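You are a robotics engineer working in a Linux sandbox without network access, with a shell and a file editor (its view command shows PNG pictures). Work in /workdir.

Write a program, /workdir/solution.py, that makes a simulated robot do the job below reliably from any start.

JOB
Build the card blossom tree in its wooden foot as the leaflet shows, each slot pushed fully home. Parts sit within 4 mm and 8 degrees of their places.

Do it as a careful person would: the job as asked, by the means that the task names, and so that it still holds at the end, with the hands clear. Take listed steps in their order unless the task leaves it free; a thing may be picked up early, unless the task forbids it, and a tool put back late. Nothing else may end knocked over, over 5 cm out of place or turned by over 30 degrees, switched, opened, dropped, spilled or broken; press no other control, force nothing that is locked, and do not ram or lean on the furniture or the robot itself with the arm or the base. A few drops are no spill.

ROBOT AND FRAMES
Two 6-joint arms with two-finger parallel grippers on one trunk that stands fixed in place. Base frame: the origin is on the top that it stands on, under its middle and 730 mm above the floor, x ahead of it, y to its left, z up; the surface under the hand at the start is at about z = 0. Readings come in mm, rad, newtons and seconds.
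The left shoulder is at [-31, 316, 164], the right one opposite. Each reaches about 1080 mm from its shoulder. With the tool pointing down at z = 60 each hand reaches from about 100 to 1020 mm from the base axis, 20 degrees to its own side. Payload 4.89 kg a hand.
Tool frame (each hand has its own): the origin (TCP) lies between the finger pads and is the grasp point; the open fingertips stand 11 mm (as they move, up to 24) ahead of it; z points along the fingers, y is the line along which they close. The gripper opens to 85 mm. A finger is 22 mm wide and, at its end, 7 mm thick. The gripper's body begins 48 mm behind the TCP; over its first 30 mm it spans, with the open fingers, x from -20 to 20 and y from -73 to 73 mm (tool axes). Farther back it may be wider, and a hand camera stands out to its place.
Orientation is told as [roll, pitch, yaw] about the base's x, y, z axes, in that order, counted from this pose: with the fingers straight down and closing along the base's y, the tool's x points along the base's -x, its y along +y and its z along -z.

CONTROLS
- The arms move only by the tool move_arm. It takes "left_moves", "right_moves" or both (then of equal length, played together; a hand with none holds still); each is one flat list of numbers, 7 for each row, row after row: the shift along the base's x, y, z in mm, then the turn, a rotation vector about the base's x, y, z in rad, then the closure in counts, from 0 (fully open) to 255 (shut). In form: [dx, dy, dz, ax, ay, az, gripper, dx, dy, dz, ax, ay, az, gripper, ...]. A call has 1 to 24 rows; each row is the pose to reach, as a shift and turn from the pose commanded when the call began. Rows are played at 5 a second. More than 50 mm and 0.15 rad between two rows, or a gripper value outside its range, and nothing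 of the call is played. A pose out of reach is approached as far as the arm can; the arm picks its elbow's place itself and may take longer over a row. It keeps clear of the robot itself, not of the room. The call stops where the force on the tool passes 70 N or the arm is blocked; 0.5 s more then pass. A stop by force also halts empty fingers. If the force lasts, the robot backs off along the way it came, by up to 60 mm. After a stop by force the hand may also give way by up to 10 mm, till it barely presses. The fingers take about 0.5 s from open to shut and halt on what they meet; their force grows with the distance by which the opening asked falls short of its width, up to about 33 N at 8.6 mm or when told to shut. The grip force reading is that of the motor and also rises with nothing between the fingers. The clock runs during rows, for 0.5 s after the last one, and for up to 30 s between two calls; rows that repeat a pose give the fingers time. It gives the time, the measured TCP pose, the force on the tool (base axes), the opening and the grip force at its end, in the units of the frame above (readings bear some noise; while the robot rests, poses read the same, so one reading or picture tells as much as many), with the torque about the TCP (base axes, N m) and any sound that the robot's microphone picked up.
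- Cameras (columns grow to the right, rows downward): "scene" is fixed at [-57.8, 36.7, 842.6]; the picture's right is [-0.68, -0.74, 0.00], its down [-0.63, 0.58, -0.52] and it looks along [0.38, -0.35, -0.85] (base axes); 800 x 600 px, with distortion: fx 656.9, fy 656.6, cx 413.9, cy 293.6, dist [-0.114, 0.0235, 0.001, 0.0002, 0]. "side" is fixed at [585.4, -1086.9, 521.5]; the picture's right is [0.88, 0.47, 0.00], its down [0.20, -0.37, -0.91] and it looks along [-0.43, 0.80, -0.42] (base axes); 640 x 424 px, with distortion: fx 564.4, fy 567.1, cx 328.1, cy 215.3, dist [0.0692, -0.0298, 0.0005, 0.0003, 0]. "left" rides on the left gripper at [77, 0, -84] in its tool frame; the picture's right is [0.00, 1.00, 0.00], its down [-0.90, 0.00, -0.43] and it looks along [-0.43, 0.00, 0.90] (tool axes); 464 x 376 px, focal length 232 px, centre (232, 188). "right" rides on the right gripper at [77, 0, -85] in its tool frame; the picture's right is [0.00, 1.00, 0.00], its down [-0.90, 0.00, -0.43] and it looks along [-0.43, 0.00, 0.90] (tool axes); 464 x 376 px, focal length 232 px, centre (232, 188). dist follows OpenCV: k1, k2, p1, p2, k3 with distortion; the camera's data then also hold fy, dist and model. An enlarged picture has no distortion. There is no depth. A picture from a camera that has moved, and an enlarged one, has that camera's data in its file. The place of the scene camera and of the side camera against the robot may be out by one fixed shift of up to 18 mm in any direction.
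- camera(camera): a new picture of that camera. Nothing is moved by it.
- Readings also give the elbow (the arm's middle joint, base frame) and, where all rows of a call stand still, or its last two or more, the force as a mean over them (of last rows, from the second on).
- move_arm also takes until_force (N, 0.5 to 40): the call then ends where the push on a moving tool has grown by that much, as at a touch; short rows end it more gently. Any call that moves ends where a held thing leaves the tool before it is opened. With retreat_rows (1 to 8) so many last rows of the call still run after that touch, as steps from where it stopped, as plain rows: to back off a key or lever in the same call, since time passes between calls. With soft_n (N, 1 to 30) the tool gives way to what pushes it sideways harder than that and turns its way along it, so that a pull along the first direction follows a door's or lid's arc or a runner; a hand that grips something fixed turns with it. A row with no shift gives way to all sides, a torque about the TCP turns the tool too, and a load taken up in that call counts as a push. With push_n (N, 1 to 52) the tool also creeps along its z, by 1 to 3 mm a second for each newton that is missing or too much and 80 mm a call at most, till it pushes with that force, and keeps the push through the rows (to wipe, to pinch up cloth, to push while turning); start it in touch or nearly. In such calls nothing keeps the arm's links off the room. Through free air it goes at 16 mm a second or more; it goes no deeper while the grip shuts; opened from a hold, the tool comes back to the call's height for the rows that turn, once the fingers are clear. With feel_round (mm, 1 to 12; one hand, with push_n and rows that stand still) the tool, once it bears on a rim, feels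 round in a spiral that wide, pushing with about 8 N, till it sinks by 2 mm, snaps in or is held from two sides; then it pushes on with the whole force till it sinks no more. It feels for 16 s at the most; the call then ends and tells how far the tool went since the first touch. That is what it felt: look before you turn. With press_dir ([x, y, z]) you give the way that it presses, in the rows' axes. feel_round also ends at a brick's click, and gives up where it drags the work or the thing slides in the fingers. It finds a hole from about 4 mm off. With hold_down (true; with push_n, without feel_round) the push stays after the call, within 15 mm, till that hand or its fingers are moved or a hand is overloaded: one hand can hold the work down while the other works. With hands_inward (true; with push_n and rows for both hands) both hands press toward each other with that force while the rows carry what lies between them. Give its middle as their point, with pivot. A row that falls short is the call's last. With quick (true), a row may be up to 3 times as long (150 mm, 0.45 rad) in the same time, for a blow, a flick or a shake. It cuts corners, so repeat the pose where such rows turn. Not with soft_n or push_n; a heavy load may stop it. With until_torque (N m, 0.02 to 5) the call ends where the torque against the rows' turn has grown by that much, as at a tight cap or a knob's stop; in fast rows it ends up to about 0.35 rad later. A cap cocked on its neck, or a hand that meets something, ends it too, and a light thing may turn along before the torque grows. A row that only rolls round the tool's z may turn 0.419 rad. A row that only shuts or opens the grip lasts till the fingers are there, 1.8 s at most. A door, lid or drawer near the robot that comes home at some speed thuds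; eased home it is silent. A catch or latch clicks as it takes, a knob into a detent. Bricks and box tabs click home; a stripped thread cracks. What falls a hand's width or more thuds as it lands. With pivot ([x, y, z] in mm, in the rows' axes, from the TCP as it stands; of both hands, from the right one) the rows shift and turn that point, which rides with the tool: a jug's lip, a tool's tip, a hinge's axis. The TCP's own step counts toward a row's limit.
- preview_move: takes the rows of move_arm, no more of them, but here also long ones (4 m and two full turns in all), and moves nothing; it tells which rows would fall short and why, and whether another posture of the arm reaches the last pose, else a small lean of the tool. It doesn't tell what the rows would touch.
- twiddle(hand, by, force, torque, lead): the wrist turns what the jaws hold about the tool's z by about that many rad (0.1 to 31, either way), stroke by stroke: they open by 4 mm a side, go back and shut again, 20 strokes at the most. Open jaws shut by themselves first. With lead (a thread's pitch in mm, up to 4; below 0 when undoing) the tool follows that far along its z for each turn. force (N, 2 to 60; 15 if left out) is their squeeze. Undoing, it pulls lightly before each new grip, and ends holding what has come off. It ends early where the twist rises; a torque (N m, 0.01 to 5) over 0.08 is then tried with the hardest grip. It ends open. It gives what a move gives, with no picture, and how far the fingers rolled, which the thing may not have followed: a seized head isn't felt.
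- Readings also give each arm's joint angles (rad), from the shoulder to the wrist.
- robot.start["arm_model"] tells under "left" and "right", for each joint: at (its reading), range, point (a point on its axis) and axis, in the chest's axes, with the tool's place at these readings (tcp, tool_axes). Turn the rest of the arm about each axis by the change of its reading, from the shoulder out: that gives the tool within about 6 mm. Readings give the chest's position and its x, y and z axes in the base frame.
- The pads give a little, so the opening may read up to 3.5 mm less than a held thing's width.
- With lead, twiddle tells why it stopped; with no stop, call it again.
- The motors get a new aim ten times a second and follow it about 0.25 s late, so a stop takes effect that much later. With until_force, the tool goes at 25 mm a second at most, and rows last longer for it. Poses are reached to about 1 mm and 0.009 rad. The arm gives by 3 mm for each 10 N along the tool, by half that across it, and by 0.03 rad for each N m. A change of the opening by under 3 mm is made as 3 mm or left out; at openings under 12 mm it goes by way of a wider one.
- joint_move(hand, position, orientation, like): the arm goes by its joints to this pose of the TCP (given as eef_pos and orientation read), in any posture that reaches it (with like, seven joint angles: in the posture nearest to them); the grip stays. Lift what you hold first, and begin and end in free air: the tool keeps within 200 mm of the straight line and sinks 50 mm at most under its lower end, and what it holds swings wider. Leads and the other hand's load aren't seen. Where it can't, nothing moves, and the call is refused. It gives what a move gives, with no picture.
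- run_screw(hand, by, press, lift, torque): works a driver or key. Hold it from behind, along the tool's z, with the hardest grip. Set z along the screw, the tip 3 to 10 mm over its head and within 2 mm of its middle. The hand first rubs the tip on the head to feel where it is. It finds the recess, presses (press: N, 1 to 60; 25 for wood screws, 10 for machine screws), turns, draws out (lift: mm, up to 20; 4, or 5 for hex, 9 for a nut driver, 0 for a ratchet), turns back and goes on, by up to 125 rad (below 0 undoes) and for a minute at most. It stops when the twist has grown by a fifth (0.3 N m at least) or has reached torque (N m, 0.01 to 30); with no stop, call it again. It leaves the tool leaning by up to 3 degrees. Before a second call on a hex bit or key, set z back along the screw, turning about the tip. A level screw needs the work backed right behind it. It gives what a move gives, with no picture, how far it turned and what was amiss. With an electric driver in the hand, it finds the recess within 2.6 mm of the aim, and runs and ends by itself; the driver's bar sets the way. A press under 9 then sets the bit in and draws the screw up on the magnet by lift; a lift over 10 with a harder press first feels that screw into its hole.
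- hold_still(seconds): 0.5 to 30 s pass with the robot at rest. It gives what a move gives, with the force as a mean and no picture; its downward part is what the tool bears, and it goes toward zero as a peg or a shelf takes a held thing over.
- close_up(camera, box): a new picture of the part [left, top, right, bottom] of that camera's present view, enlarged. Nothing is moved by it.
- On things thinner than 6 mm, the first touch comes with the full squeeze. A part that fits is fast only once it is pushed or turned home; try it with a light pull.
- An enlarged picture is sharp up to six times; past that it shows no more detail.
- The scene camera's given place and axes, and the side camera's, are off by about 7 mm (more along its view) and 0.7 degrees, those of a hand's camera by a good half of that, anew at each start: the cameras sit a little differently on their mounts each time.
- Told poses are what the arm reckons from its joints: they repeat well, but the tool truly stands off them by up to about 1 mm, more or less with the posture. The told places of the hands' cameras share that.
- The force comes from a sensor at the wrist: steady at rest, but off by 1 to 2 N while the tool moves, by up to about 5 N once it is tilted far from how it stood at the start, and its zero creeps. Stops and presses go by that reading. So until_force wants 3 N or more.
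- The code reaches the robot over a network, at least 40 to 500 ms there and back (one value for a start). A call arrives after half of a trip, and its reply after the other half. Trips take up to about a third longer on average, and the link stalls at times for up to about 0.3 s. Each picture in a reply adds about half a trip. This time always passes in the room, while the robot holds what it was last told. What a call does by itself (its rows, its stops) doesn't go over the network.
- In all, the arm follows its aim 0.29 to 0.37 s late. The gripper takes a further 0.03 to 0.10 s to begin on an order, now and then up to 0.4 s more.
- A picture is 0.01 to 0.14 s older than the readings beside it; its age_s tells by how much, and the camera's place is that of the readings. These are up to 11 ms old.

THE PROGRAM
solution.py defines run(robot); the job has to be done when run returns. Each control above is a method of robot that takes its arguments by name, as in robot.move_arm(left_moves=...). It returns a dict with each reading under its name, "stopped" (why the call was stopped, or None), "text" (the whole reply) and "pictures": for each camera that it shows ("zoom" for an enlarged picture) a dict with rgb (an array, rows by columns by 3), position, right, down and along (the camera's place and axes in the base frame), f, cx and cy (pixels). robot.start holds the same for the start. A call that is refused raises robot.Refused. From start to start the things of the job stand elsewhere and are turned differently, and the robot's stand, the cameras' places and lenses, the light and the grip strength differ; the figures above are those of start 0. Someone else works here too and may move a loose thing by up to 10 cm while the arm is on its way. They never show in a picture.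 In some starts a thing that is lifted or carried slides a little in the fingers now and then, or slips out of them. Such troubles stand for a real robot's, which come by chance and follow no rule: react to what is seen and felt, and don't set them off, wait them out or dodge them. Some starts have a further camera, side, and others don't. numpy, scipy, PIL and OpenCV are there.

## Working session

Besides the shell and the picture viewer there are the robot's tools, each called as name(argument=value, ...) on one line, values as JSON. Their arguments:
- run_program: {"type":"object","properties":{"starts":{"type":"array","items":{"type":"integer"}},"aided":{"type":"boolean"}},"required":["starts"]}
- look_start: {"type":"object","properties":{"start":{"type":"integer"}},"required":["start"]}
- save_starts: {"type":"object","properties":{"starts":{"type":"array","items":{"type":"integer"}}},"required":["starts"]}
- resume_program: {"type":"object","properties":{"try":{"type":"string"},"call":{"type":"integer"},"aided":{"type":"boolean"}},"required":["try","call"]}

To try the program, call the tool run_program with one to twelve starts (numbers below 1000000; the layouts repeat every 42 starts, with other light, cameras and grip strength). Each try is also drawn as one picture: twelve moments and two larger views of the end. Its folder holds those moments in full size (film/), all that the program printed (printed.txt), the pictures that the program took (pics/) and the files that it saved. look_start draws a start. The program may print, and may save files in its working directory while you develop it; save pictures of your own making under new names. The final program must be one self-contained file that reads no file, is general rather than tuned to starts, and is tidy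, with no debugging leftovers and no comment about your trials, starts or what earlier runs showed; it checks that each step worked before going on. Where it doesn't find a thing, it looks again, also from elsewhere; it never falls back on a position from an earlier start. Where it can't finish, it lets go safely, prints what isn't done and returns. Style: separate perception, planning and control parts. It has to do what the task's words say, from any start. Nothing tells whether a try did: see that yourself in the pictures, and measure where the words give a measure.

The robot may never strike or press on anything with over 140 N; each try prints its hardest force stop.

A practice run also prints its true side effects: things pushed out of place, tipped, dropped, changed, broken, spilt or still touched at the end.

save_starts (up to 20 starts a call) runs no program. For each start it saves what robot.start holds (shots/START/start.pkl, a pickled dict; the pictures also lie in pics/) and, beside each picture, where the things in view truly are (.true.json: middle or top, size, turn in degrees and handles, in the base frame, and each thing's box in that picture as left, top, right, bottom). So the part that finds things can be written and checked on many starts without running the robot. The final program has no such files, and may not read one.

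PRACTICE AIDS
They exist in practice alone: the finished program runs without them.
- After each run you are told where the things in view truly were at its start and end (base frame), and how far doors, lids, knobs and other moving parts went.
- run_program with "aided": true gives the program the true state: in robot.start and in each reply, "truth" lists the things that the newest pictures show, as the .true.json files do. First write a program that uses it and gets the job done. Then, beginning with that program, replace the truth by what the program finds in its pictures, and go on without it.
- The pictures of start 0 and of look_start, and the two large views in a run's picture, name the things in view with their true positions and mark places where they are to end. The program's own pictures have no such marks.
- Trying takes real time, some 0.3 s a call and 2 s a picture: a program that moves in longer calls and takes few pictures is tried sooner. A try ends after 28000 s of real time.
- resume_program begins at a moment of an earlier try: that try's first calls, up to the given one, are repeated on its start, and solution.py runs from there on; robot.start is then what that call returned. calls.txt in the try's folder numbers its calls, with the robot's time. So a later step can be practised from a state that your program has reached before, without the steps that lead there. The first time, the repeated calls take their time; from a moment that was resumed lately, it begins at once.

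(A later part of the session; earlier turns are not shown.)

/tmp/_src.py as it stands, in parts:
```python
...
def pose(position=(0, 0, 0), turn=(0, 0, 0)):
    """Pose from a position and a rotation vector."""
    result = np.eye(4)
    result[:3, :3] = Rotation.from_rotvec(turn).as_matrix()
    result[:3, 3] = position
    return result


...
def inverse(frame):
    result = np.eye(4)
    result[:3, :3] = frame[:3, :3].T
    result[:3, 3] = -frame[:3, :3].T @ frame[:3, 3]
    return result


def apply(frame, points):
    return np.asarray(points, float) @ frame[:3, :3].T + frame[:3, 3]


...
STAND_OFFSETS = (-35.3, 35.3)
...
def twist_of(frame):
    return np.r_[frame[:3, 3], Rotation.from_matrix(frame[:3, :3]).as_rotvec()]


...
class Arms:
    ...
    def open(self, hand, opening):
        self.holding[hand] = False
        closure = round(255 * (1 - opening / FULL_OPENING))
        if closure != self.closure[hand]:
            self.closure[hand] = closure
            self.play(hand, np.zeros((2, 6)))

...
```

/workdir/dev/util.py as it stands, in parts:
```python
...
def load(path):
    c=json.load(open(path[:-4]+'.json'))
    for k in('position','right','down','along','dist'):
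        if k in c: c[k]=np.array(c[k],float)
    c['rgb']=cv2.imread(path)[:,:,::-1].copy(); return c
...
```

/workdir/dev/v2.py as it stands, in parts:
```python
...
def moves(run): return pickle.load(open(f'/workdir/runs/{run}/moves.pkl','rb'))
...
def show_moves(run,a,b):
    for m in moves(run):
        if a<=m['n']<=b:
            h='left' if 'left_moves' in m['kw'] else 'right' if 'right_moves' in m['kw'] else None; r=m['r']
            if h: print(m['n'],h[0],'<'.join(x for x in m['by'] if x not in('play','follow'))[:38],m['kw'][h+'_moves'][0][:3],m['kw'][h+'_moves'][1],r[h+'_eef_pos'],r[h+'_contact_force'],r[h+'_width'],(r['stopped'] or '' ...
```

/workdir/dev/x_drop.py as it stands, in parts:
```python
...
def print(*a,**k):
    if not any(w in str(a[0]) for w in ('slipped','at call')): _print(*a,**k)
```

run_program(starts=[85,87,71,72,74,75,76,79,80,81,83,96])

```text
start 85: the program ran to its end; ended at 1023 s after 503 calls; force stops 0; side effects: none; picture: runs/038_start85/film.png
truly, at the start (base frame, mm): tree foot middle [304.0, -311.0, 16.0], turned 22.0 degrees; short trunk card middle [201.0, -545.0, 93.0], turned -87.0 degrees; tall trunk card middle [271.0, -540.0, 113.0], turned -87.0 degrees; blossom disc middle [241.0, -84.0, 35.0], turned -100.0 degrees; blossom disc middle [279.0, -91.0, 35.0], turned -100.0 degrees; blossom disc middle [316.0, -98.0, 35.0], turned -100.0 degrees; blossom disc middle [353.0, -105.0, 35.0], turned -100.0 degrees; blossom disc middle [391.0, -112.0, 35.0], turned -100.0 degrees; blossom disc middle [178.0, 36.0, 35.0], turned -77.0 degrees; blossom disc middle [215.0, 44.0, 35.0], turned -77.0 degrees; blossom disc middle [252.0, 53.0, 35.0], turned -77.0 degrees; blossom disc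 middle [289.0, 61.0, 35.0], turned -77.0 degrees; leaflet middle [548.0, -108.0, 133.0], turned -89.0 degrees; blossom rack middle [316.0, -98.0, 12.0], turned -100.0 degrees; middle post middle [375.0, 142.0, 72.0], turned 90.0 degrees; trunk stand middle [235.0, -542.0, 15.0], turned -87.0 degrees
truly, at the end (base frame, mm): tree foot middle [304.0, -311.0, 16.0], turned 22.0 degrees; short trunk card middle [304.0, -312.0, 95.0], turned -67.0 degrees; tall trunk card middle [304.0, -312.0, 115.0], turned 22.0 degrees; blossom disc middle [207.0, -352.0, 137.0], turned 112.0 degrees; blossom disc middle [282.0, -261.0, 177.0], turned 22.0 degrees; blossom disc middle [253.0, -333.0, 177.0], turned -68.0 degrees; blossom disc middle [344.0, -408.0, 137.0], turned -157.0 degrees; blossom disc middle [304.0, -312.0, 217.0], turned 112.0 degrees; blossom disc middle [325.0, -363.0, 177.0], turned 23.0 degrees; blossom disc middle [401.0, -272.0, 137.0], turned 113.0 degrees; blossom disc middle [264.0, -215.0, 137.0], turned 23.0 degrees; blossom disc middle [355.0, -291.0, 177.0], turned 113.0 degrees
  held disc 3 of rack4 [-1.7 -0.2  0.6 -0.1  0.3  0. ]
  at call 239 Place left disc 3 of rack4
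Setback: disc 3 of rack4 did not go into its slot.
The tree is built.
l0.4/0.7 r0.2/0.7 r-0.6/0.8 l11.3** l-0.1/0.7 l-0.3/0.7 l-1.1/0.7 l-0.0/0.7 l-0.2/0.8 l-0.1/0.6 l0.2/0.6 l0.2/0.7 [3 views []]
min score 0.61 calls 503 real 1440 clock 1022.9

start 87: the program ran to its end; ended at 1655 s after 837 calls; force stops 0; side effects: none; picture: runs/038_start87/film.png
truly, at the start (base frame, mm): tree foot middle [278.0, -303.0, 16.0], turned 61.0 degrees; short trunk card middle [292.0, -526.0, 93.0], turned -101.0 degrees; tall trunk card middle [361.0, -539.0, 113.0], turned -101.0 degrees; blossom disc middle [199.0, -136.0, 35.0], turned -66.0 degrees; blossom disc middle [234.0, -121.0, 35.0], turned -66.0 degrees; blossom disc middle [269.0, -105.0, 35.0], turned -66.0 degrees; blossom disc middle [303.0, -90.0, 35.0], turned -66.0 degrees; blossom disc middle [338.0, -74.0, 35.0], turned -66.0 degrees; blossom disc middle [321.0, 42.0, 35.0], turned -92.0 degrees; blossom disc middle [359.0, 41.0, 35.0], turned -92.0 degrees; blossom disc middle [397.0, 39.0, 35.0], turned -92.0 degrees; blossom disc middle [435.0, 38.0, 35.0], turned -92.0 degrees; blossom rack middle [378.0, 40.0, 12.0], turned -92.0 degrees; middle post middle [375.0, 143.0, 72.0], turned 90.0 degrees; blossom rack middle [269.0, -105.0, 12.0], turned -66.0 degrees; leaflet middle [568.0, -250.0, 133.0], turned -100.0 degrees
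truly, at the end (base frame, mm): tree foot middle [278.0, -303.0, 16.0], turned 61.0 degrees; short trunk card middle [278.0, -303.0, 95.0], turned -119.0 degrees; tall trunk card middle [278.0, -303.0, 115.0], turned -29.0 degrees; blossom disc middle [186.0, -252.0, 137.0], turned 61.0 degrees; blossom disc middle [207.0, -130.0, 25.0], turned -5.0 degrees; blossom disc middle [251.0, -351.0, 177.0], turned -29.0 degrees; blossom disc middle [369.0, -354.0, 137.0], turned -119.0 degrees; blossom disc middle [278.0, -303.0, 217.0], turned 61.0 degrees; blossom disc middle [304.0, -255.0, 177.0], turned 151.0 degrees; blossom disc middle [227.0, -395.0, 137.0], turned 151.0 degrees; blossom disc middle [328.0, -211.0, 137.0], turned -29.0 degrees; blossom disc middle [325.0, -330.0, 177.0], turned 61.0 degrees
  held disc 4 of rack5 [ 0.9 -0.  -2.6 -0.  -3.   0. ]
  at call 281 Place left disc 4 of rack5
Setback: disc 4 of rack5 did not go into its slot.
  at call 385 Pick left disc 2 of rack5
Setback: the part slipped out of the left hand.
  at call 401 Pick left disc 2 of rack5
Setback: the hand missed disc 2 of rack5.
  at call 458 Pick left disc 2 of rack5
Setback: the hand missed disc 2 of rack5.
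  at call 515 Pick left disc 2 of rack5
Setback: the hand missed disc 2 of rack5.
  at call 572 Pick left disc 2 of rack5
Setback: the hand missed disc 2 of rack5.
  at call 629 Pick left disc 2 of rack5
Setback: the hand missed disc 2 of rack5.
  at call 690 Pick left disc 2 of rack5
Setback: the hand missed disc 2 of rack5.
  held disc 1 of rack4 [-0.8 -0.1 -3.2 -0.1  4.4  0.1]
  at call 765 Place left disc 1 of rack4
Setback: disc 1 of rack4 did not go into its slot.
Not done: a tip of the tall card lacks its white disc.
l-0.6/0.7 r0.1/0.7 l-0.1/0.7 l1.2/0.6 l14.8* l1.6*/0.7 l1.1/0.8 l0.5/0.8 l0.5/0.8 l16.0* l0.1/0.7 l0.2/0.7 [4 views []]
min score 0.6 calls 837 real 2384 clock 1654.5

start 71: the program ran to its end; ended at 899 s after 523 calls; force stops 0; side effects: none; picture: runs/038_start71/film.png
truly, at the start (base frame, mm): tree foot middle [308.0, -274.0, 16.0], turned 8.0 degrees; short trunk card middle [278.0, -517.0, 93.0], turned -102.0 degrees; tall trunk card middle [346.0, -531.0, 113.0], turned -102.0 degrees; blossom disc middle [124.0, -105.0, 35.0], turned -102.0 degrees; blossom disc middle [161.0, -112.0, 35.0], turned -102.0 degrees; blossom disc middle [199.0, -120.0, 35.0], turned -102.0 degrees; blossom disc middle [236.0, -128.0, 35.0], turned -102.0 degrees; blossom disc middle [273.0, -135.0, 35.0], turned -102.0 degrees; blossom disc middle [172.0, 24.0, 35.0], turned -80.0 degrees; blossom disc middle [210.0, 31.0, 35.0], turned -80.0 degrees; blossom disc middle [247.0, 37.0, 35.0], turned -80.0 degrees; blossom disc middle [285.0, 44.0, 35.0], turned -80.0 degrees; middle post middle [375.0, 143.0, 72.0], turned 90.0 degrees; trunk stand middle [310.0, -524.0, 15.0], turned -102.0 degrees; blossom rack middle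 [228.0, 34.0, 12.0], turned -80.0 degrees; blossom rack middle [199.0, -120.0, 12.0], turned -102.0 degrees
truly, at the end (base frame, mm): tree foot middle [308.0, -274.0, 16.0], turned 8.0 degrees; short trunk card middle [308.0, -274.0, 95.0], turned -82.0 degrees; tall trunk card middle [308.0, -274.0, 115.0], turned -172.0 degrees; blossom disc middle [205.0, -289.0, 137.0], turned 99.0 degrees; blossom disc middle [254.0, -282.0, 177.0], turned 99.0 degrees; blossom disc middle [363.0, -266.0, 177.0], turned 98.0 degrees; blossom disc middle [412.0, -259.0, 137.0], turned 98.0 degrees; blossom disc middle [308.0, -274.0, 217.0], turned 98.0 degrees; blossom disc middle [301.0, -219.0, 177.0], turned -171.0 degrees; blossom disc middle [293.0, -170.0, 137.0], turned -172.0 degrees; blossom disc middle [324.0, -378.0, 137.0], turned -172.0 degrees; blossom disc middle [317.0, -328.0, 177.0], turned 8.0 degrees
  held disc 4 of rack4 [-1.6  0.1  0.4  0.1 -0.6 -0. ]
  at call 383 Place left disc 4 of rack4
Setback: disc 4 of rack4 did not go into its slot.
The tree is built.
l-0.1/0.7 r0.2/0.7 l-0.3/0.7 l-0.7/0.7 l-0.8/0.7 l-0.5/0.7 l0.4/0.8 l12.7* l0.5/0.7 l0.5/0.7 l0.4/0.7 l0.2/0.7 [3 views []]
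min score 0.6 calls 523 real 1248 clock 899.3

start 72: the program ran to its end; ended at 881 s after 499 calls; force stops 0; side effects: none; picture: runs/038_start72/film.png
truly, at the start (base frame, mm): tree foot middle [370.0, -86.0, 16.0], turned 74.0 degrees; short trunk card middle [152.0, -217.0, 93.0], turned -66.0 degrees; tall trunk card middle [217.0, -189.0, 113.0], turned -66.0 degrees; blossom disc middle [248.0, 124.0, 35.0], turned -94.0 degrees; blossom disc middle [286.0, 122.0, 35.0], turned -94.0 degrees; blossom disc middle [324.0, 119.0, 35.0], turned -94.0 degrees; blossom disc middle [362.0, 116.0, 35.0], turned -94.0 degrees; blossom disc middle [400.0, 114.0, 35.0], turned -94.0 degrees; blossom disc middle [290.0, 256.0, 35.0], turned -99.0 degrees; blossom disc middle [327.0, 250.0, 35.0], turned -99.0 degrees; blossom disc middle [365.0, 244.0, 35.0], turned -99.0 degrees; blossom disc middle [402.0, 238.0, 35.0], turned -99.0 degrees; leaflet middle [558.0, -96.0, 133.0], turned -90.0 degrees; leaflet middle [574.0, 583.0, 133.0], turned -90.0 degrees; middle post middle [375.0, 343.0, 72.0], turned 90.0 degrees; brass collar middle [370.0, 413.0, 8.0], turned 90.0 degrees
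truly, at the end (base frame, mm): tree foot middle [370.0, -87.0, 16.0], turned 74.0 degrees; short trunk card middle [370.0, -87.0, 95.0], turned -16.0 degrees; tall trunk card middle [370.0, -86.0, 115.0], turned 74.0 degrees; blossom disc middle [399.0, 14.0, 137.0], turned 164.0 degrees; blossom disc middle [317.0, -71.0, 177.0], turned 74.0 degrees; blossom disc middle [355.0, -139.0, 177.0], turned 164.0 degrees; blossom disc middle [341.0, -187.0, 137.0], turned 164.0 degrees; blossom disc middle [370.0, -87.0, 217.0], turned 164.0 degrees; blossom disc middle [385.0, -34.0, 177.0], turned 164.0 degrees; blossom disc middle [471.0, -115.0, 137.0], turned 74.0 degrees; blossom disc middle [269.0, -57.0, 137.0], turned 74.0 degrees; blossom disc middle [423.0, -102.0, 177.0], turned 74.0 degrees
The tree is built.
r-0.3/0.5 l0.1/0.7 l-0.9/0.7 l0.4/0.7 l-0.2/0.7 l-0.9/0.6 l-0.0/0.6 l0.2/0.7 l-0.0/0.7 l0.0/0.8 l0.1/0.7 [4 views []]
min score 0.57 calls 499 real 1275 clock 881.3

start 74: the program ran to its end; ended at 1011 s after 572 calls; force stops 0; side effects: trunk stand tipped; picture: runs/038_start74/film.png
truly, at the start (base frame, mm): tree foot middle [224.0, -254.0, 16.0], turned 62.0 degrees; short trunk card middle [399.0, -486.0, 93.0], turned -120.0 degrees; tall trunk card middle [459.0, -522.0, 113.0], turned -120.0 degrees; blossom disc middle [228.0, -65.0, 35.0], turned -101.0 degrees; blossom disc middle [265.0, -72.0, 35.0], turned -101.0 degrees; blossom disc middle [303.0, -79.0, 35.0], turned -101.0 degrees; blossom disc middle [340.0, -86.0, 35.0], turned -101.0 degrees; blossom disc middle [378.0, -93.0, 35.0], turned -101.0 degrees; blossom disc middle [272.0, 22.0, 35.0], turned -78.0 degrees; blossom disc middle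 [309.0, 30.0, 35.0], turned -78.0 degrees; blossom disc middle [346.0, 38.0, 35.0], turned -78.0 degrees; blossom disc middle [383.0, 46.0, 35.0], turned -78.0 degrees; leaflet middle [596.0, -163.0, 133.0], turned -96.0 degrees; trunk stand middle [427.0, -503.0, 15.0], turned -120.0 degrees; blossom rack middle [328.0, 34.0, 12.0], turned -78.0 degrees; blossom rack middle [303.0, -79.0, 12.0], turned -101.0 degrees
truly, at the end (base frame, mm): tree foot middle [224.0, -254.0, 16.0], turned 62.0 degrees; short trunk card middle [224.0, -253.0, 95.0], turned 62.0 degrees; tall trunk card middle [224.0, -254.0, 115.0], turned 152.0 degrees; blossom disc middle [131.0, -204.0, 137.0], turned 62.0 degrees; blossom disc middle [198.0, -302.0, 177.0], turned 152.0 degrees; blossom disc middle [273.0, -279.0, 177.0], turned -118.0 degrees; blossom disc middle [316.0, -303.0, 137.0], turned 62.0 degrees; blossom disc middle [224.0, -254.0, 217.0], turned 62.0 degrees; blossom disc middle [249.0, -205.0, 177.0], turned -28.0 degrees; blossom disc middle [174.0, -346.0, 137.0], turned -28.0 degrees; blossom disc middle [273.0, -161.0, 137.0], turned 152.0 degrees; blossom disc middle [175.0, -228.0, 177.0], turned -118.0 degrees
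  at call 132 Place right tall
Setback: the right hand met something.
  held tall [ 1.1  0.3  0.6 -0.2 -0.1 -0. ]
The tree is built.
r-0.0/0.7 r0.5/0.7 l-0.6/0.7 l-1.0/0.7 l0.1/0.6 l-1.0/0.7 l0.1/0.8 l0.3/0.7 l0.0/0.7 l-0.0/0.7 l0.1/0.6 [4 views []]
min score 0.57 calls 572 real 1487 clock 1010.9

start 75: the program ran to its end; ended at 972 s after 555 calls; force stops 0; side effects: none; picture: runs/038_start75/film.png
truly, at the start (base frame, mm): tree foot middle [309.0, -353.0, 16.0], turned -2.0 degrees; short trunk card middle [376.0, -591.0, 93.0], turned -102.0 degrees; tall trunk card middle [445.0, -606.0, 113.0], turned -102.0 degrees; blossom disc middle [269.0, -200.0, 35.0], turned -81.0 degrees; blossom disc middle [306.0, -195.0, 35.0], turned -81.0 degrees; blossom disc middle [344.0, -189.0, 35.0], turned -81.0 degrees; blossom disc middle [381.0, -183.0, 35.0], turned -81.0 degrees; blossom disc middle [419.0, -178.0, 35.0], turned -81.0 degrees; blossom disc middle [240.0, -40.0, 35.0], turned -109.0 degrees; blossom disc middle [276.0, -52.0, 35.0], turned -109.0 degrees; blossom disc middle [312.0, -64.0, 35.0], turned -109.0 degrees; blossom disc middle [348.0, -76.0, 35.0], turned -109.0 degrees; leaflet middle [587.0, -238.0, 133.0], turned -99.0 degrees; trunk stand middle [409.0, -598.0, 15.0], turned -102.0 degrees; middle post middle [375.0, 43.0, 72.0], turned 90.0 degrees; brass collar middle [370.0, 113.0, 8.0], turned 90.0 degrees
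truly, at the end (base frame, mm): tree foot middle [339.0, -330.0, 16.0], turned -22.0 degrees; short trunk card middle [339.0, -330.0, 95.0], turned 68.0 degrees; tall trunk card middle [339.0, -330.0, 115.0], turned 158.0 degrees; blossom disc middle [242.0, -291.0, 137.0], turned 68.0 degrees; blossom disc middle [288.0, -310.0, 177.0], turned -112.0 degrees; blossom disc middle [390.0, -350.0, 177.0], turned -112.0 degrees; blossom disc middle [436.0, -369.0, 137.0], turned -112.0 degrees; blossom disc middle [339.0, -330.0, 217.0], turned -112.0 degrees; blossom disc middle [360.0, -279.0, 177.0], turned 158.0 degrees; blossom disc middle [379.0, -233.0, 137.0], turned -22.0 degrees; blossom disc middle [299.0, -427.0, 137.0], turned 158.0 degrees; blossom disc middle [318.0, -381.0, 177.0], turned 158.0 degrees
  held tall [ 0.8 -0.2  1.3  0.2 -0.3 -0.1]
  at call 178 Place right tall
Setback: tall did not go into its slot.
  held disc 1 of rack4 [  1.2  -0.5 -27.8  -0.1  -2.1   0.3]
  at call 423 Place left disc 1 of rack4
Setback: disc 1 of rack4 did not go into its slot.
The tree is built.
r0.2/0.7 drag:foot r64.9* r1.5/0.7 l-0.6/0.6 l-0.9/0.7 l-0.1/0.7 l-0.9/0.7 l0.3/0.7 l41.1 l0.6/0.7 l0.1/0.6 l-0.1/0.7 l0.2/0.7 [3 views []]
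min score 0.51 calls 555 real 1372 clock 971.9

start 76: the program ran to its end; ended at 958 s after 507 calls; force stops 0; side effects: none; picture: runs/038_start76/film.png
truly, at the start (base frame, mm): tree foot middle [162.0, -194.0, 16.0], turned 113.0 degrees; short trunk card middle [196.0, -406.0, 93.0], turned -110.0 degrees; tall trunk card middle [263.0, -430.0, 113.0], turned -110.0 degrees; blossom disc middle [178.0, -11.0, 35.0], turned -89.0 degrees; blossom disc middle [216.0, -11.0, 35.0], turned -89.0 degrees; blossom disc middle [254.0, -10.0, 35.0], turned -89.0 degrees; blossom disc middle [292.0, -10.0, 35.0], turned -89.0 degrees; blossom disc middle [330.0, -10.0, 35.0], turned -89.0 degrees; blossom disc middle [330.0, 156.0, 35.0], turned -104.0 degrees; blossom disc middle [367.0, 147.0, 35.0], turned -104.0 degrees; blossom disc middle [404.0, 138.0, 35.0], turned -104.0 degrees; blossom disc middle [441.0, 129.0, 35.0], turned -104.0 degrees; leaflet middle [572.0, -161.0, 133.0], turned -80.0 degrees; blossom rack middle [386.0, 142.0, 12.0], turned -104.0 degrees; middle post middle [375.0, 243.0, 72.0], turned 90.0 degrees; trunk stand middle [228.0, -417.0, 15.0], turned -110.0 degrees
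truly, at the end (base frame, mm): tree foot middle [162.0, -194.0, 16.0], turned 113.0 degrees; short trunk card middle [162.0, -195.0, 95.0], turned 113.0 degrees; tall trunk card middle [163.0, -195.0, 115.0], turned -157.0 degrees; blossom disc middle [259.0, -153.0, 137.0], turned 113.0 degrees; blossom disc middle [213.0, -173.0, 177.0], turned -66.0 degrees; blossom disc middle [185.0, -245.0, 177.0], turned -157.0 degrees; blossom disc middle [66.0, -236.0, 137.0], turned -66.0 degrees; blossom disc middle [163.0, -194.0, 217.0], turned 113.0 degrees; blossom disc middle [112.0, -216.0, 177.0], turned 113.0 degrees; blossom disc middle [121.0, -98.0, 137.0], turned 24.0 degrees; blossom disc middle [204.0, -291.0, 137.0], turned 23.0 degrees; blossom disc middle [141.0, -144.0, 177.0], turned 23.0 degrees
The tree is built.
l0.4/0.7 l0.1/0.7 l-0.3/0.7 l-1.1/0.7 l-0.4*/0.7 l-0.9/0.7 l-0.0/0.8 l0.0/0.8 l-0.1/0.7 l-0.2/0.7 l0.2/0.7 [4 views []]
min score 0.59 calls 507 real 1325 clock 957.9

start 79: the program ran to its end; ended at 859 s after 507 calls; force stops 0; side effects: none; picture: runs/038_start79/film.png
truly, at the start (base frame, mm): tree foot middle [276.0, -350.0, 16.0], turned 27.0 degrees; short trunk card middle [215.0, -595.0, 93.0], turned -108.0 degrees; tall trunk card middle [281.0, -618.0, 113.0], turned -108.0 degrees; blossom disc middle [203.0, -207.0, 35.0], turned -74.0 degrees; blossom disc middle [240.0, -197.0, 35.0], turned -74.0 degrees; blossom disc middle [276.0, -186.0, 35.0], turned -74.0 degrees; blossom disc middle [312.0, -176.0, 35.0], turned -74.0 degrees; blossom disc middle [349.0, -165.0, 35.0], turned -74.0 degrees; blossom disc middle [257.0, -16.0, 35.0], turned -93.0 degrees; blossom disc middle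 [295.0, -17.0, 35.0], turned -93.0 degrees; blossom disc middle [333.0, -19.0, 35.0], turned -93.0 degrees; blossom disc middle [371.0, -21.0, 35.0], turned -93.0 degrees; leaflet middle [543.0, -167.0, 133.0], turned -87.0 degrees; middle post middle [375.0, 93.0, 72.0], turned 90.0 degrees; blossom rack middle [314.0, -18.0, 12.0], turned -93.0 degrees; caddy knob middle [265.0, 83.0, 19.0], turned 90.0 degrees
truly, at the end (base frame, mm): tree foot middle [311.0, -333.0, 16.0], turned 47.0 degrees; short trunk card middle [311.0, -333.0, 95.0], turned -43.0 degrees; tall trunk card middle [311.0, -332.0, 115.0], turned -133.0 degrees; blossom disc middle [387.0, -404.0, 137.0], turned -133.0 degrees; blossom disc middle [348.0, -292.0, 177.0], turned -43.0 degrees; blossom disc middle [351.0, -370.0, 177.0], turned -134.0 degrees; blossom disc middle [383.0, -256.0, 137.0], turned -43.0 degrees; blossom disc middle [311.0, -332.0, 217.0], turned -43.0 degrees; blossom disc middle [235.0, -261.0, 137.0], turned -133.0 degrees; blossom disc middle [271.0, -295.0, 177.0], turned 47.0 degrees; blossom disc middle [239.0, -409.0, 137.0], turned -43.0 degrees; blossom disc middle [273.0, -372.0, 177.0], turned 137.0 degrees
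The tree is built.
r-0.1/0.7 drag:foot r0.2/0.7 r-1.2/0.7 l0.1/0.7 l-0.1/0.7 l-0.8/0.7 l0.6/0.7 l0.5/0.8 l0.5/0.6 l0.3/0.7 l0.2/0.7 [3 views []]
min score 0.61 calls 507 real 1240 clock 858.7

start 80: the program ran to its end; ended at 873 s after 508 calls; force stops 0; side effects: none; picture: runs/038_start80/film.png
truly, at the start (base frame, mm): tree foot middle [220.0, -196.0, 16.0], turned -148.0 degrees; short trunk card middle [312.0, -450.0, 93.0], turned -103.0 degrees; tall trunk card middle [381.0, -467.0, 113.0], turned -103.0 degrees; blossom disc middle [179.0, -59.0, 35.0], turned -66.0 degrees; blossom disc middle [214.0, -43.0, 35.0], turned -66.0 degrees; blossom disc middle [249.0, -28.0, 35.0], turned -66.0 degrees; blossom disc middle [284.0, -12.0, 35.0], turned -66.0 degrees; blossom disc middle [318.0, 3.0, 35.0], turned -66.0 degrees; blossom disc middle [281.0, 152.0, 35.0], turned -108.0 degrees; blossom disc middle [317.0, 140.0, 35.0], turned -108.0 degrees; blossom disc middle [353.0, 128.0, 35.0], turned -108.0 degrees; blossom disc middle [390.0, 116.0, 35.0], turned -108.0 degrees; leaflet middle [568.0, -9.0, 133.0], turned -95.0 degrees; middle post middle [375.0, 243.0, 72.0], turned 90.0 degrees; blossom rack middle [335.0, 134.0, 12.0], turned -108.0 degrees; trunk stand middle [345.0, -458.0, 15.0], turned -103.0 degrees
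truly, at the end (base frame, mm): tree foot middle [220.0, -196.0, 16.0], turned -148.0 degrees; short trunk card middle [220.0, -196.0, 95.0], turned 122.0 degrees; tall trunk card middle [220.0, -196.0, 115.0], turned -148.0 degrees; blossom disc middle [309.0, -141.0, 137.0], turned -58.0 degrees; blossom disc middle [267.0, -168.0, 177.0], turned -58.0 degrees; blossom disc middle [249.0, -243.0, 177.0], turned -148.0 degrees; blossom disc middle [131.0, -251.0, 137.0], turned -58.0 degrees; blossom disc middle [220.0, -196.0, 217.0], turned -58.0 degrees; blossom disc middle [174.0, -225.0, 177.0], turned 122.0 degrees; blossom disc middle [165.0, -107.0, 137.0], turned -148.0 degrees; blossom disc middle [275.0, -286.0, 137.0], turned -148.0 degrees; blossom disc middle [191.0, -150.0, 177.0], turned -148.0 degrees
The tree is built.
r5.7* [4 views []] r0.3/0.7 l0.1/0.7 l-0.4/0.7 l-0.6/0.7 l-0.6/0.7 l0.5/0.7 l0.3/0.7 l0.2/0.6 l0.4/0.7 l0.2/0.7 [4 views []]
min score 0.58 calls 508 real 1218 clock 873.2

start 81: the program ran to its end; ended at 1091 s after 499 calls; force stops 0; side effects: none; picture: runs/038_start81/film.png
truly, at the start (base frame, mm): tree foot middle [194.0, -232.0, 16.0], turned -46.0 degrees; short trunk card middle [274.0, -472.0, 93.0], turned -126.0 degrees; tall trunk card middle [331.0, -514.0, 113.0], turned -126.0 degrees; blossom disc middle [217.0, -92.0, 35.0], turned -90.0 degrees; blossom disc middle [255.0, -92.0, 35.0], turned -90.0 degrees; blossom disc middle [293.0, -92.0, 35.0], turned -90.0 degrees; blossom disc middle [331.0, -92.0, 35.0], turned -90.0 degrees; blossom disc middle [369.0, -92.0, 35.0], turned -90.0 degrees; blossom disc middle [220.0, 5.0, 35.0], turned -73.0 degrees; blossom disc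 middle [256.0, 17.0, 35.0], turned -73.0 degrees; blossom disc middle [293.0, 28.0, 35.0], turned -73.0 degrees; blossom disc middle [329.0, 39.0, 35.0], turned -73.0 degrees; middle post middle [375.0, 143.0, 72.0], turned 90.0 degrees; leaflet middle [557.0, -198.0, 133.0], turned -84.0 degrees; blossom rack middle [275.0, 22.0, 12.0], turned -73.0 degrees; blossom rack middle [293.0, -92.0, 12.0], turned -90.0 degrees
truly, at the end (base frame, mm): tree foot middle [194.0, -232.0, 16.0], turned -46.0 degrees; short trunk card middle [194.0, -232.0, 95.0], turned -46.0 degrees; tall trunk card middle [194.0, -232.0, 115.0], turned -135.0 degrees; blossom disc middle [119.0, -305.0, 137.0], turned 135.0 degrees; blossom disc middle [233.0, -193.0, 177.0], turned -45.0 degrees; blossom disc middle [156.0, -192.0, 177.0], turned 44.0 degrees; blossom disc middle [269.0, -158.0, 137.0], turned 135.0 degrees; blossom disc middle [194.0, -232.0, 217.0], turned -45.0 degrees; blossom disc middle [232.0, -271.0, 177.0], turned 44.0 degrees; blossom disc middle [121.0, -156.0, 137.0], turned 44.0 degrees; blossom disc middle [267.0, -307.0, 137.0], turned -136.0 degrees; blossom disc middle [155.0, -271.0, 177.0], turned -45.0 degrees
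  held tall [ 6.2 -0.2 -6.   0.2 -2.7 -0.1]
  at call 160 Place right tall
Setback: tall did not go into its slot.
The tree is built.
l0.0/0.7 r72.4* r1.1/0.7 l-0.2/0.7 l-1.2/0.7 l-0.9/0.8 l-0.1/0.7 l0.2/0.7 l0.1/0.7 l-0.3/0.8 l0.1/0.7 l0.2/0.7 [4 views []]
min score 0.65 calls 499 real 1472 clock 1090.7

start 83: the program ran to its end; ended at 868 s after 512 calls; force stops 0; side effects: none; picture: runs/038_start83/film.png
truly, at the start (base frame, mm): tree foot middle [230.0, -240.0, 16.0], turned 143.0 degrees; short trunk card middle [346.0, -468.0, 93.0], turned -89.0 degrees; tall trunk card middle [416.0, -468.0, 113.0], turned -89.0 degrees; blossom disc middle [177.0, -72.0, 35.0], turned -100.0 degrees; blossom disc middle [214.0, -78.0, 35.0], turned -100.0 degrees; blossom disc middle [252.0, -85.0, 35.0], turned -100.0 degrees; blossom disc middle [289.0, -91.0, 35.0], turned -100.0 degrees; blossom disc middle [326.0, -98.0, 35.0], turned -100.0 degrees; blossom disc middle [271.0, 33.0, 35.0], turned -77.0 degrees; blossom disc middle [308.0, 41.0, 35.0], turned -77.0 degrees; blossom disc middle [345.0, 49.0, 35.0], turned -77.0 degrees; blossom disc middle [382.0, 58.0, 35.0], turned -77.0 degrees; leaflet middle [597.0, -187.0, 133.0], turned -85.0 degrees; trunk stand middle [379.0, -468.0, 15.0], turned -89.0 degrees; middle post middle [375.0, 143.0, 72.0], turned 90.0 degrees; blossom rack middle [326.0, 45.0, 12.0], turned -77.0 degrees
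truly, at the end (base frame, mm): tree foot middle [230.0, -240.0, 16.0], turned 143.0 degrees; short trunk card middle [230.0, -240.0, 95.0], turned -37.0 degrees; tall trunk card middle [230.0, -240.0, 115.0], turned 53.0 degrees; blossom disc middle [293.0, -157.0, 137.0], turned -37.0 degrees; blossom disc middle [186.0, -207.0, 177.0], turned -127.0 degrees; blossom disc middle [196.0, -284.0, 177.0], turned -37.0 degrees; blossom disc middle [166.0, -323.0, 137.0], turned 143.0 degrees; blossom disc middle [230.0, -240.0, 217.0], turned 143.0 degrees; blossom disc middle [273.0, -273.0, 177.0], turned 53.0 degrees; blossom disc middle [146.0, -177.0, 137.0], turned 53.0 degrees; blossom disc middle [313.0, -304.0, 137.0], turned -127.0 degrees; blossom disc middle [263.0, -196.0, 177.0], turned -37.0 degrees
  at call 461 Pick left disc 1 of rack5
Setback: the rack5 has moved.
The tree is built.
l0.1/0.6 r0.1/0.7 l-0.3/0.7 l-1.5/0.7 l-0.4/0.7 l-0.4/0.7 l0.2/0.7 l-0.1/0.7 l0.2/0.8 l0.2/0.7 l0.3/0.7 [4 views []]
min score 0.58 calls 512 real 1213 clock 868.0

start 96: the program ran to its end; ended at 1052 s after 553 calls; force stops 0; side effects: none; picture: runs/038_start96/film.png
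truly, at the start (base frame, mm): tree foot middle [268.0, -319.0, 16.0], turned 112.0 degrees; short trunk card middle [214.0, -565.0, 93.0], turned -95.0 degrees; tall trunk card middle [284.0, -572.0, 113.0], turned -95.0 degrees; blossom disc middle [197.0, -107.0, 35.0], turned -79.0 degrees; blossom disc middle [235.0, -100.0, 35.0], turned -79.0 degrees; blossom disc middle [272.0, -92.0, 35.0], turned -79.0 degrees; blossom disc middle [309.0, -85.0, 35.0], turned -79.0 degrees; blossom disc middle [346.0, -78.0, 35.0], turned -79.0 degrees; blossom disc middle [264.0, 53.0, 35.0], turned -90.0 degrees; blossom disc middle [302.0, 53.0, 35.0], turned -90.0 degrees; blossom disc middle [340.0, 53.0, 35.0], turned -90.0 degrees; blossom disc middle [378.0, 53.0, 35.0], turned -90.0 degrees; leaflet middle [559.0, -231.0, 133.0], turned -103.0 degrees; trunk stand middle [248.0, -569.0, 15.0], turned -95.0 degrees; middle post middle [375.0, 143.0, 72.0], turned 90.0 degrees; blossom rack middle [321.0, 53.0, 12.0], turned -90.0 degrees
truly, at the end (base frame, mm): tree foot middle [268.0, -319.0, 16.0], turned 112.0 degrees; short trunk card middle [268.0, -319.0, 95.0], turned -67.0 degrees; tall trunk card middle [268.0, -319.0, 115.0], turned -157.0 degrees; blossom disc middle [365.0, -279.0, 137.0], turned -67.0 degrees; blossom disc middle [319.0, -298.0, 177.0], turned -67.0 degrees; blossom disc middle [247.0, -269.0, 177.0], turned 23.0 degrees; blossom disc middle [171.0, -360.0, 137.0], turned 113.0 degrees; blossom disc middle [268.0, -319.0, 217.0], turned -67.0 degrees; blossom disc middle [290.0, -370.0, 177.0], turned -157.0 degrees; blossom disc middle [308.0, -416.0, 137.0], turned 23.0 degrees; blossom disc middle [228.0, -222.0, 137.0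], turned 23.0 degrees; blossom disc middle [217.0, -341.0, 177.0], turned 113.0 degrees
  held disc 3 of rack4 [ 1.1 -0.   1.8 -0.  -0.1  0.1]
  at call 251 Place left disc 3 of rack4
Setback: disc 3 of rack4 did not go into its slot.
  held disc 3 of rack4 [-2.6  0.  -1.1  0.1  0.   0. ]
  at call 284 Place left disc 3 of rack4
Setback: disc 3 of rack4 did not go into its slot.
The tree is built.
l-0.1/0.7 r0.2/0.8 l-0.4/0.7 l8.7* l14.4** l0.0/0.7 l-0.6/0.7 l-0.2/0.7 l0.3/0.7 l0.5/0.8 l-0.0/0.7 l0.0/0.8 l0.4/0.7 [3 views []]
min score 0.61 calls 553 real 1416 clock 1052.0
```

View /workdir/runs/038_start74/film.png

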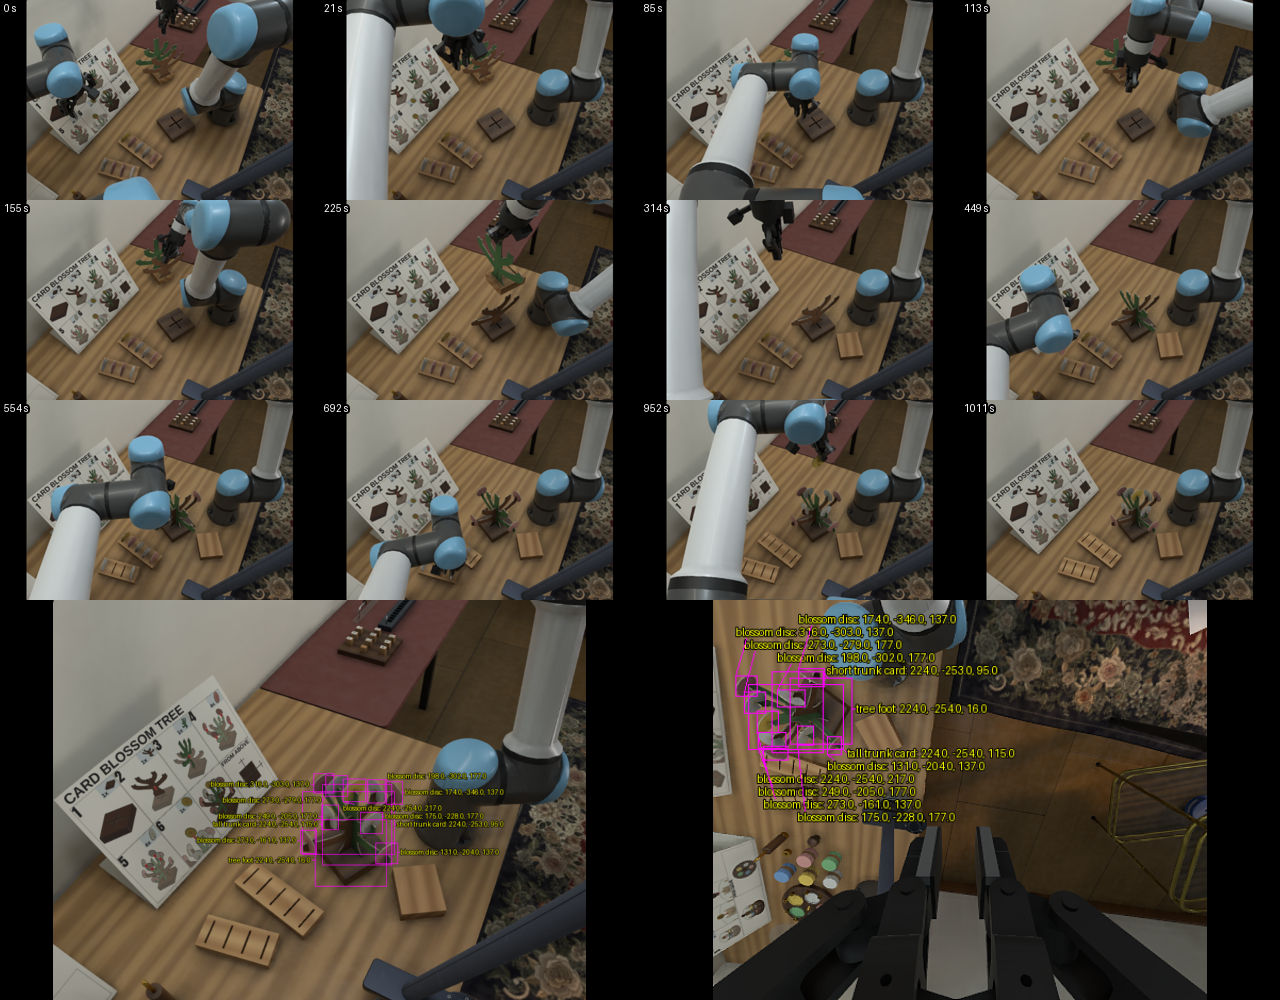

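```bash
cd /workdir/dev; ./py <<'E'
show_moves('038_start74',100,140)
L=log('038_start74')
print([(e['n'],e['hand'][0],os.path.basename(e['path'])) for e in L if 100<e['n']<160])
E
```

```text
101 r send<shift<go_to_height<approach<place [-0.0, -0.0, -120.48] 11 [226.1, -248.1, 185.0] [1.6, 1.2, 1.0] 2.9 
104 r send<slide<align<approach [0.75, 0.02, 0.32] 1 [227.0, -247.7, 186.1] [1.3, 0.9, 1.1] 2.9 
106 r send<shift<go_to_height<push_down<plac [-0.0, -0.0, -17.58] 6 [226.9, -247.8, 167.9] [1.6, 1.5, 2.1] 2.9 
107 r send<shift<go_to_height<push_down<plac [-0.0, -0.0, -31.48] 22 [226.7, -248.3, 140.4] [1.5, 0.8, 2.9] 3.2 stopped in row 22 (right hand)
108 r send<open<release<let_go<place [0.0, 0.0, 0.0] 2 [226.8, -248.3, 140.3] [1.6, 0.9, 2.0] 16.8 
109 r send<shift<go_to_height<let_go<place [0.0, 0.0, 45.12] 6 [226.9, -248.1, 185.5] [0.1, 1.5, 2.1] 16.8 
113 r send<travel<go_to<approach [58.78, -99.13, 466.15] 14 [286.0, -347.0, 651.6] [0.3, 0.2, 0.8] 16.8 
115 r send<travel<go_to<approach [175.59, -173.61, -272.32] 11 [461.4, -520.9, 379.1] [0.6, 1.7, 1.7] 16.8 
118 r send<shift<go_to_height<approach<take_ [-0.0, -0.0, -120.02] 11 [461.4, -520.7, 259.0] [1.0, 1.5, 2.7] 16.8 
121 r send<slide<align<approach [1.41, -0.3, 0.07] 1 [462.7, -521.3, 259.3] [1.2, 0.7, 2.2] 16.8 
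123 r send<shift<go_to_height<take_hold<pick [-0.0, -0.0, -60.03] 16 [462.9, -521.5, 199.7] [1.9, 1.3, 2.6] 16.8 
124 r send<open<grip<take_hold<pick [0.0, 0.0, 0.0] 2 [462.8, -521.5, 199.8] [1.7, 1.5, 3.0] 2.9 
126 r send<shift<lift<pick<perform [0.0, 0.0, 60.0] 9 [462.5, -521.4, 259.5] [1.3, 1.4, -1.5] 2.9 
127 r send<shift<go_to_height<rise<lift [0.0, 0.0, 120.0] 13 [462.6, -521.3, 379.3] [0.4, 0.9, -0.7] 2.9 
129 r send<travel<go_to<approach [-240.46, 268.95, 92.56] 15 [222.6, -252.4, 472.0] [0.1, 2.1, -2.6] 2.9 
132 r send<shift<go_to_height<approach<place [-0.0, -0.0, -120.14] 11 [222.3, -252.0, 378.8] [-0.2, 2.0, 0.8] 2.9 stopped in row 10 (right hand)
133 r send<shift<go_to_height<rise<back_off [0.0, 0.0, 120.0] 13 [222.3, -251.7, 498.5] [0.2, 1.2, -1.7] 2.9 
135 l send<travel<visit<measure_hold [144.03, -124.77, 0.53] 13 [-9.8, 193.6, 650.9] [0.2, -0.1, -0.3] 17.3 
137 l send<travel<visit<measure_hold [189.0, 21.31, 0.65] 13 [179.0, 214.7, 651.3] [-0.4, 0.0, -0.5] 17.3 
139 l send<travel<visit<measure_hold [156.05, -275.25, -186.01] 11 [335.2, -60.2, 465.9] [-2.3, -1.7, 2.0] 17.3 
[(103, 'r', '123_zoom.png'), (111, 'r', '132_zoom.png'), (117, 'r', '139_right.png'), (120, 'r', '142_zoom.png'), (131, 'r', '155_right.png'), (141, 'l', '166_zoom.png'), (142, 'l', '167_zoom.png'), (156, 'l', '183_left.png'), (157, 'l', '184_zoom.png')]
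```

```bash
cd /workdir/dev; ./py <<'E'
from scipy.spatial.transform import Rotation
runs=sorted(os.path.basename(os.path.dirname(p)) for p in glob.glob('/workdir/runs/03[0178]_*/log.pkl'))
def tool(r,h): return S.pose(r[h+'_eef_pos'],Rotation.from_euler('xyz',r[h+'_orientation']).as_rotvec())@S.TOOL_DOWN
rows=[]
for run in runs:
    M=moves(run); L=pickle.load(open(f'/workdir/runs/{run}/log.pkl','rb'))
    for i,m in enumerate(M):
        if 'grip' in m['by'] and 'pause' in m['by'] and 'pick' in m['by']:
            e=[e for e in L if e['n']<m['n'] and 'fit' in e][-1]
            if e['root']!='stand': continue
            h=e['hand']; T=tool(m['r'],h)
            card=min([c for c in('short','tall') if c in e['fit']],key=lambda c:abs(S.apply(S.inverse(e['fit'][c]),T[:3,3])[1]))
            st=e['fit']['stand']; C=e['fit'][card]
            lean=S.twist_of(S.inverse(st)@C)[3]; y=T[:3,1]*np.sign(T[:3,1]@st[:3,1])
            off=S.apply(S.inverse(st),T[:3,3]); 
            yawerr=np.arctan2(-(y@st[:3,0]),y@st[:3,1])
            before=[x for x in M[:i] if x['kind']=='hold_still'][-1]['r'][h+'_contact_force']
            after=[x for x in M[i+1:] if x['kind']=='hold_still'][0]['r'][h+'_contact_force']
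            base=off[1]-S.STAND_OFFSETS[card=='tall']+ (off[2]-20)*y[2]
            rows.append((run,card,lean,y[2],yawerr,base,m['r'][h+'_contact_force'][2]-before[2],M[i+1]['r'][h+'_contact_force'][2]-before[2],after[2]-before[2]))
for c in('short','tall'):
    A=np.array([r[2:] for r in rows if r[1]==c]); print(c,len(A)); np.set_printoptions(precision=3); print(' mean',A.mean(0)); print(' sd',A.std(0)); print(' min',A.min(0)); print(' max',A.max(0))
for r in sorted(rows,key=lambda r:r[-2])[:6]+sorted(rows,key=lambda r:-abs(r[3]))[:8]: print(r[0],r[1],np.array(r[2:]))
E
```

```text
short 42
 mean [-0.019 -0.019 -0.     0.501  0.367 -0.702  0.255]
 sd [0.007 0.007 0.004 0.393 0.478 0.403 1.251]
 min [-0.027 -0.028 -0.007 -0.483 -0.8   -1.9   -2.4  ]
 max [0.002 0.002 0.01  1.328 2.    0.2   3.7  ]
tall 42
 mean [-0.013 -0.013  0.001 -0.095  0.433 -0.821 -0.59 ]
 sd [0.011 0.012 0.004 0.664 0.414 0.591 0.818]
 min [-0.029 -0.03  -0.007 -1.765 -0.5   -3.7   -4.8  ]
 max [0.006 0.007 0.007 1.113 1.5   0.    1.1  ]
038_start74 tall [-0.028 -0.03   0.004 -0.124  0.7   -3.7   -4.8  ]
031_start46 short [-0.019 -0.018  0.006  0.81  -0.1   -1.9   -0.2  ]
030_start47 tall [ 0.001  0.002  0.006  0.487 -0.5   -1.6   -1.6  ]
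037_start54 tall [-0.022 -0.016 -0.003  0.349 -0.3   -1.6   -1.1  ]
038_start80 tall [-0.019 -0.017  0.003  0.173 -0.4   -1.6   -0.8  ]
037_start59 tall [-0.02  -0.021  0.005 -0.352 -0.4   -1.5   -0.8  ]
038_start74 tall [-0.028 -0.03   0.004 -0.124  0.7   -3.7   -4.8  ]
037_start59 short [-0.022 -0.028 -0.001 -0.483  0.2   -1.    -0.7  ]
038_start76 short [-0.023 -0.028 -0.001  0.378  0.3   -1.1    0.8  ]
037_start55 short [-0.023 -0.027 -0.002  0.732 -0.1   -1.1   -0.7  ]
037_start51 tall [-0.026 -0.026  0.003  0.043  0.2   -1.    -0.7  ]
037_start60 tall [-0.025 -0.026 -0.003 -0.147  0.6   -1.    -0.7  ]
038_start83 tall [-0.027 -0.026  0.003 -0.09   0.2   -0.8   -1.2  ]
037_start67 short [-0.027 -0.026  0.001  0.748  0.1   -1.     1.8  ]
```

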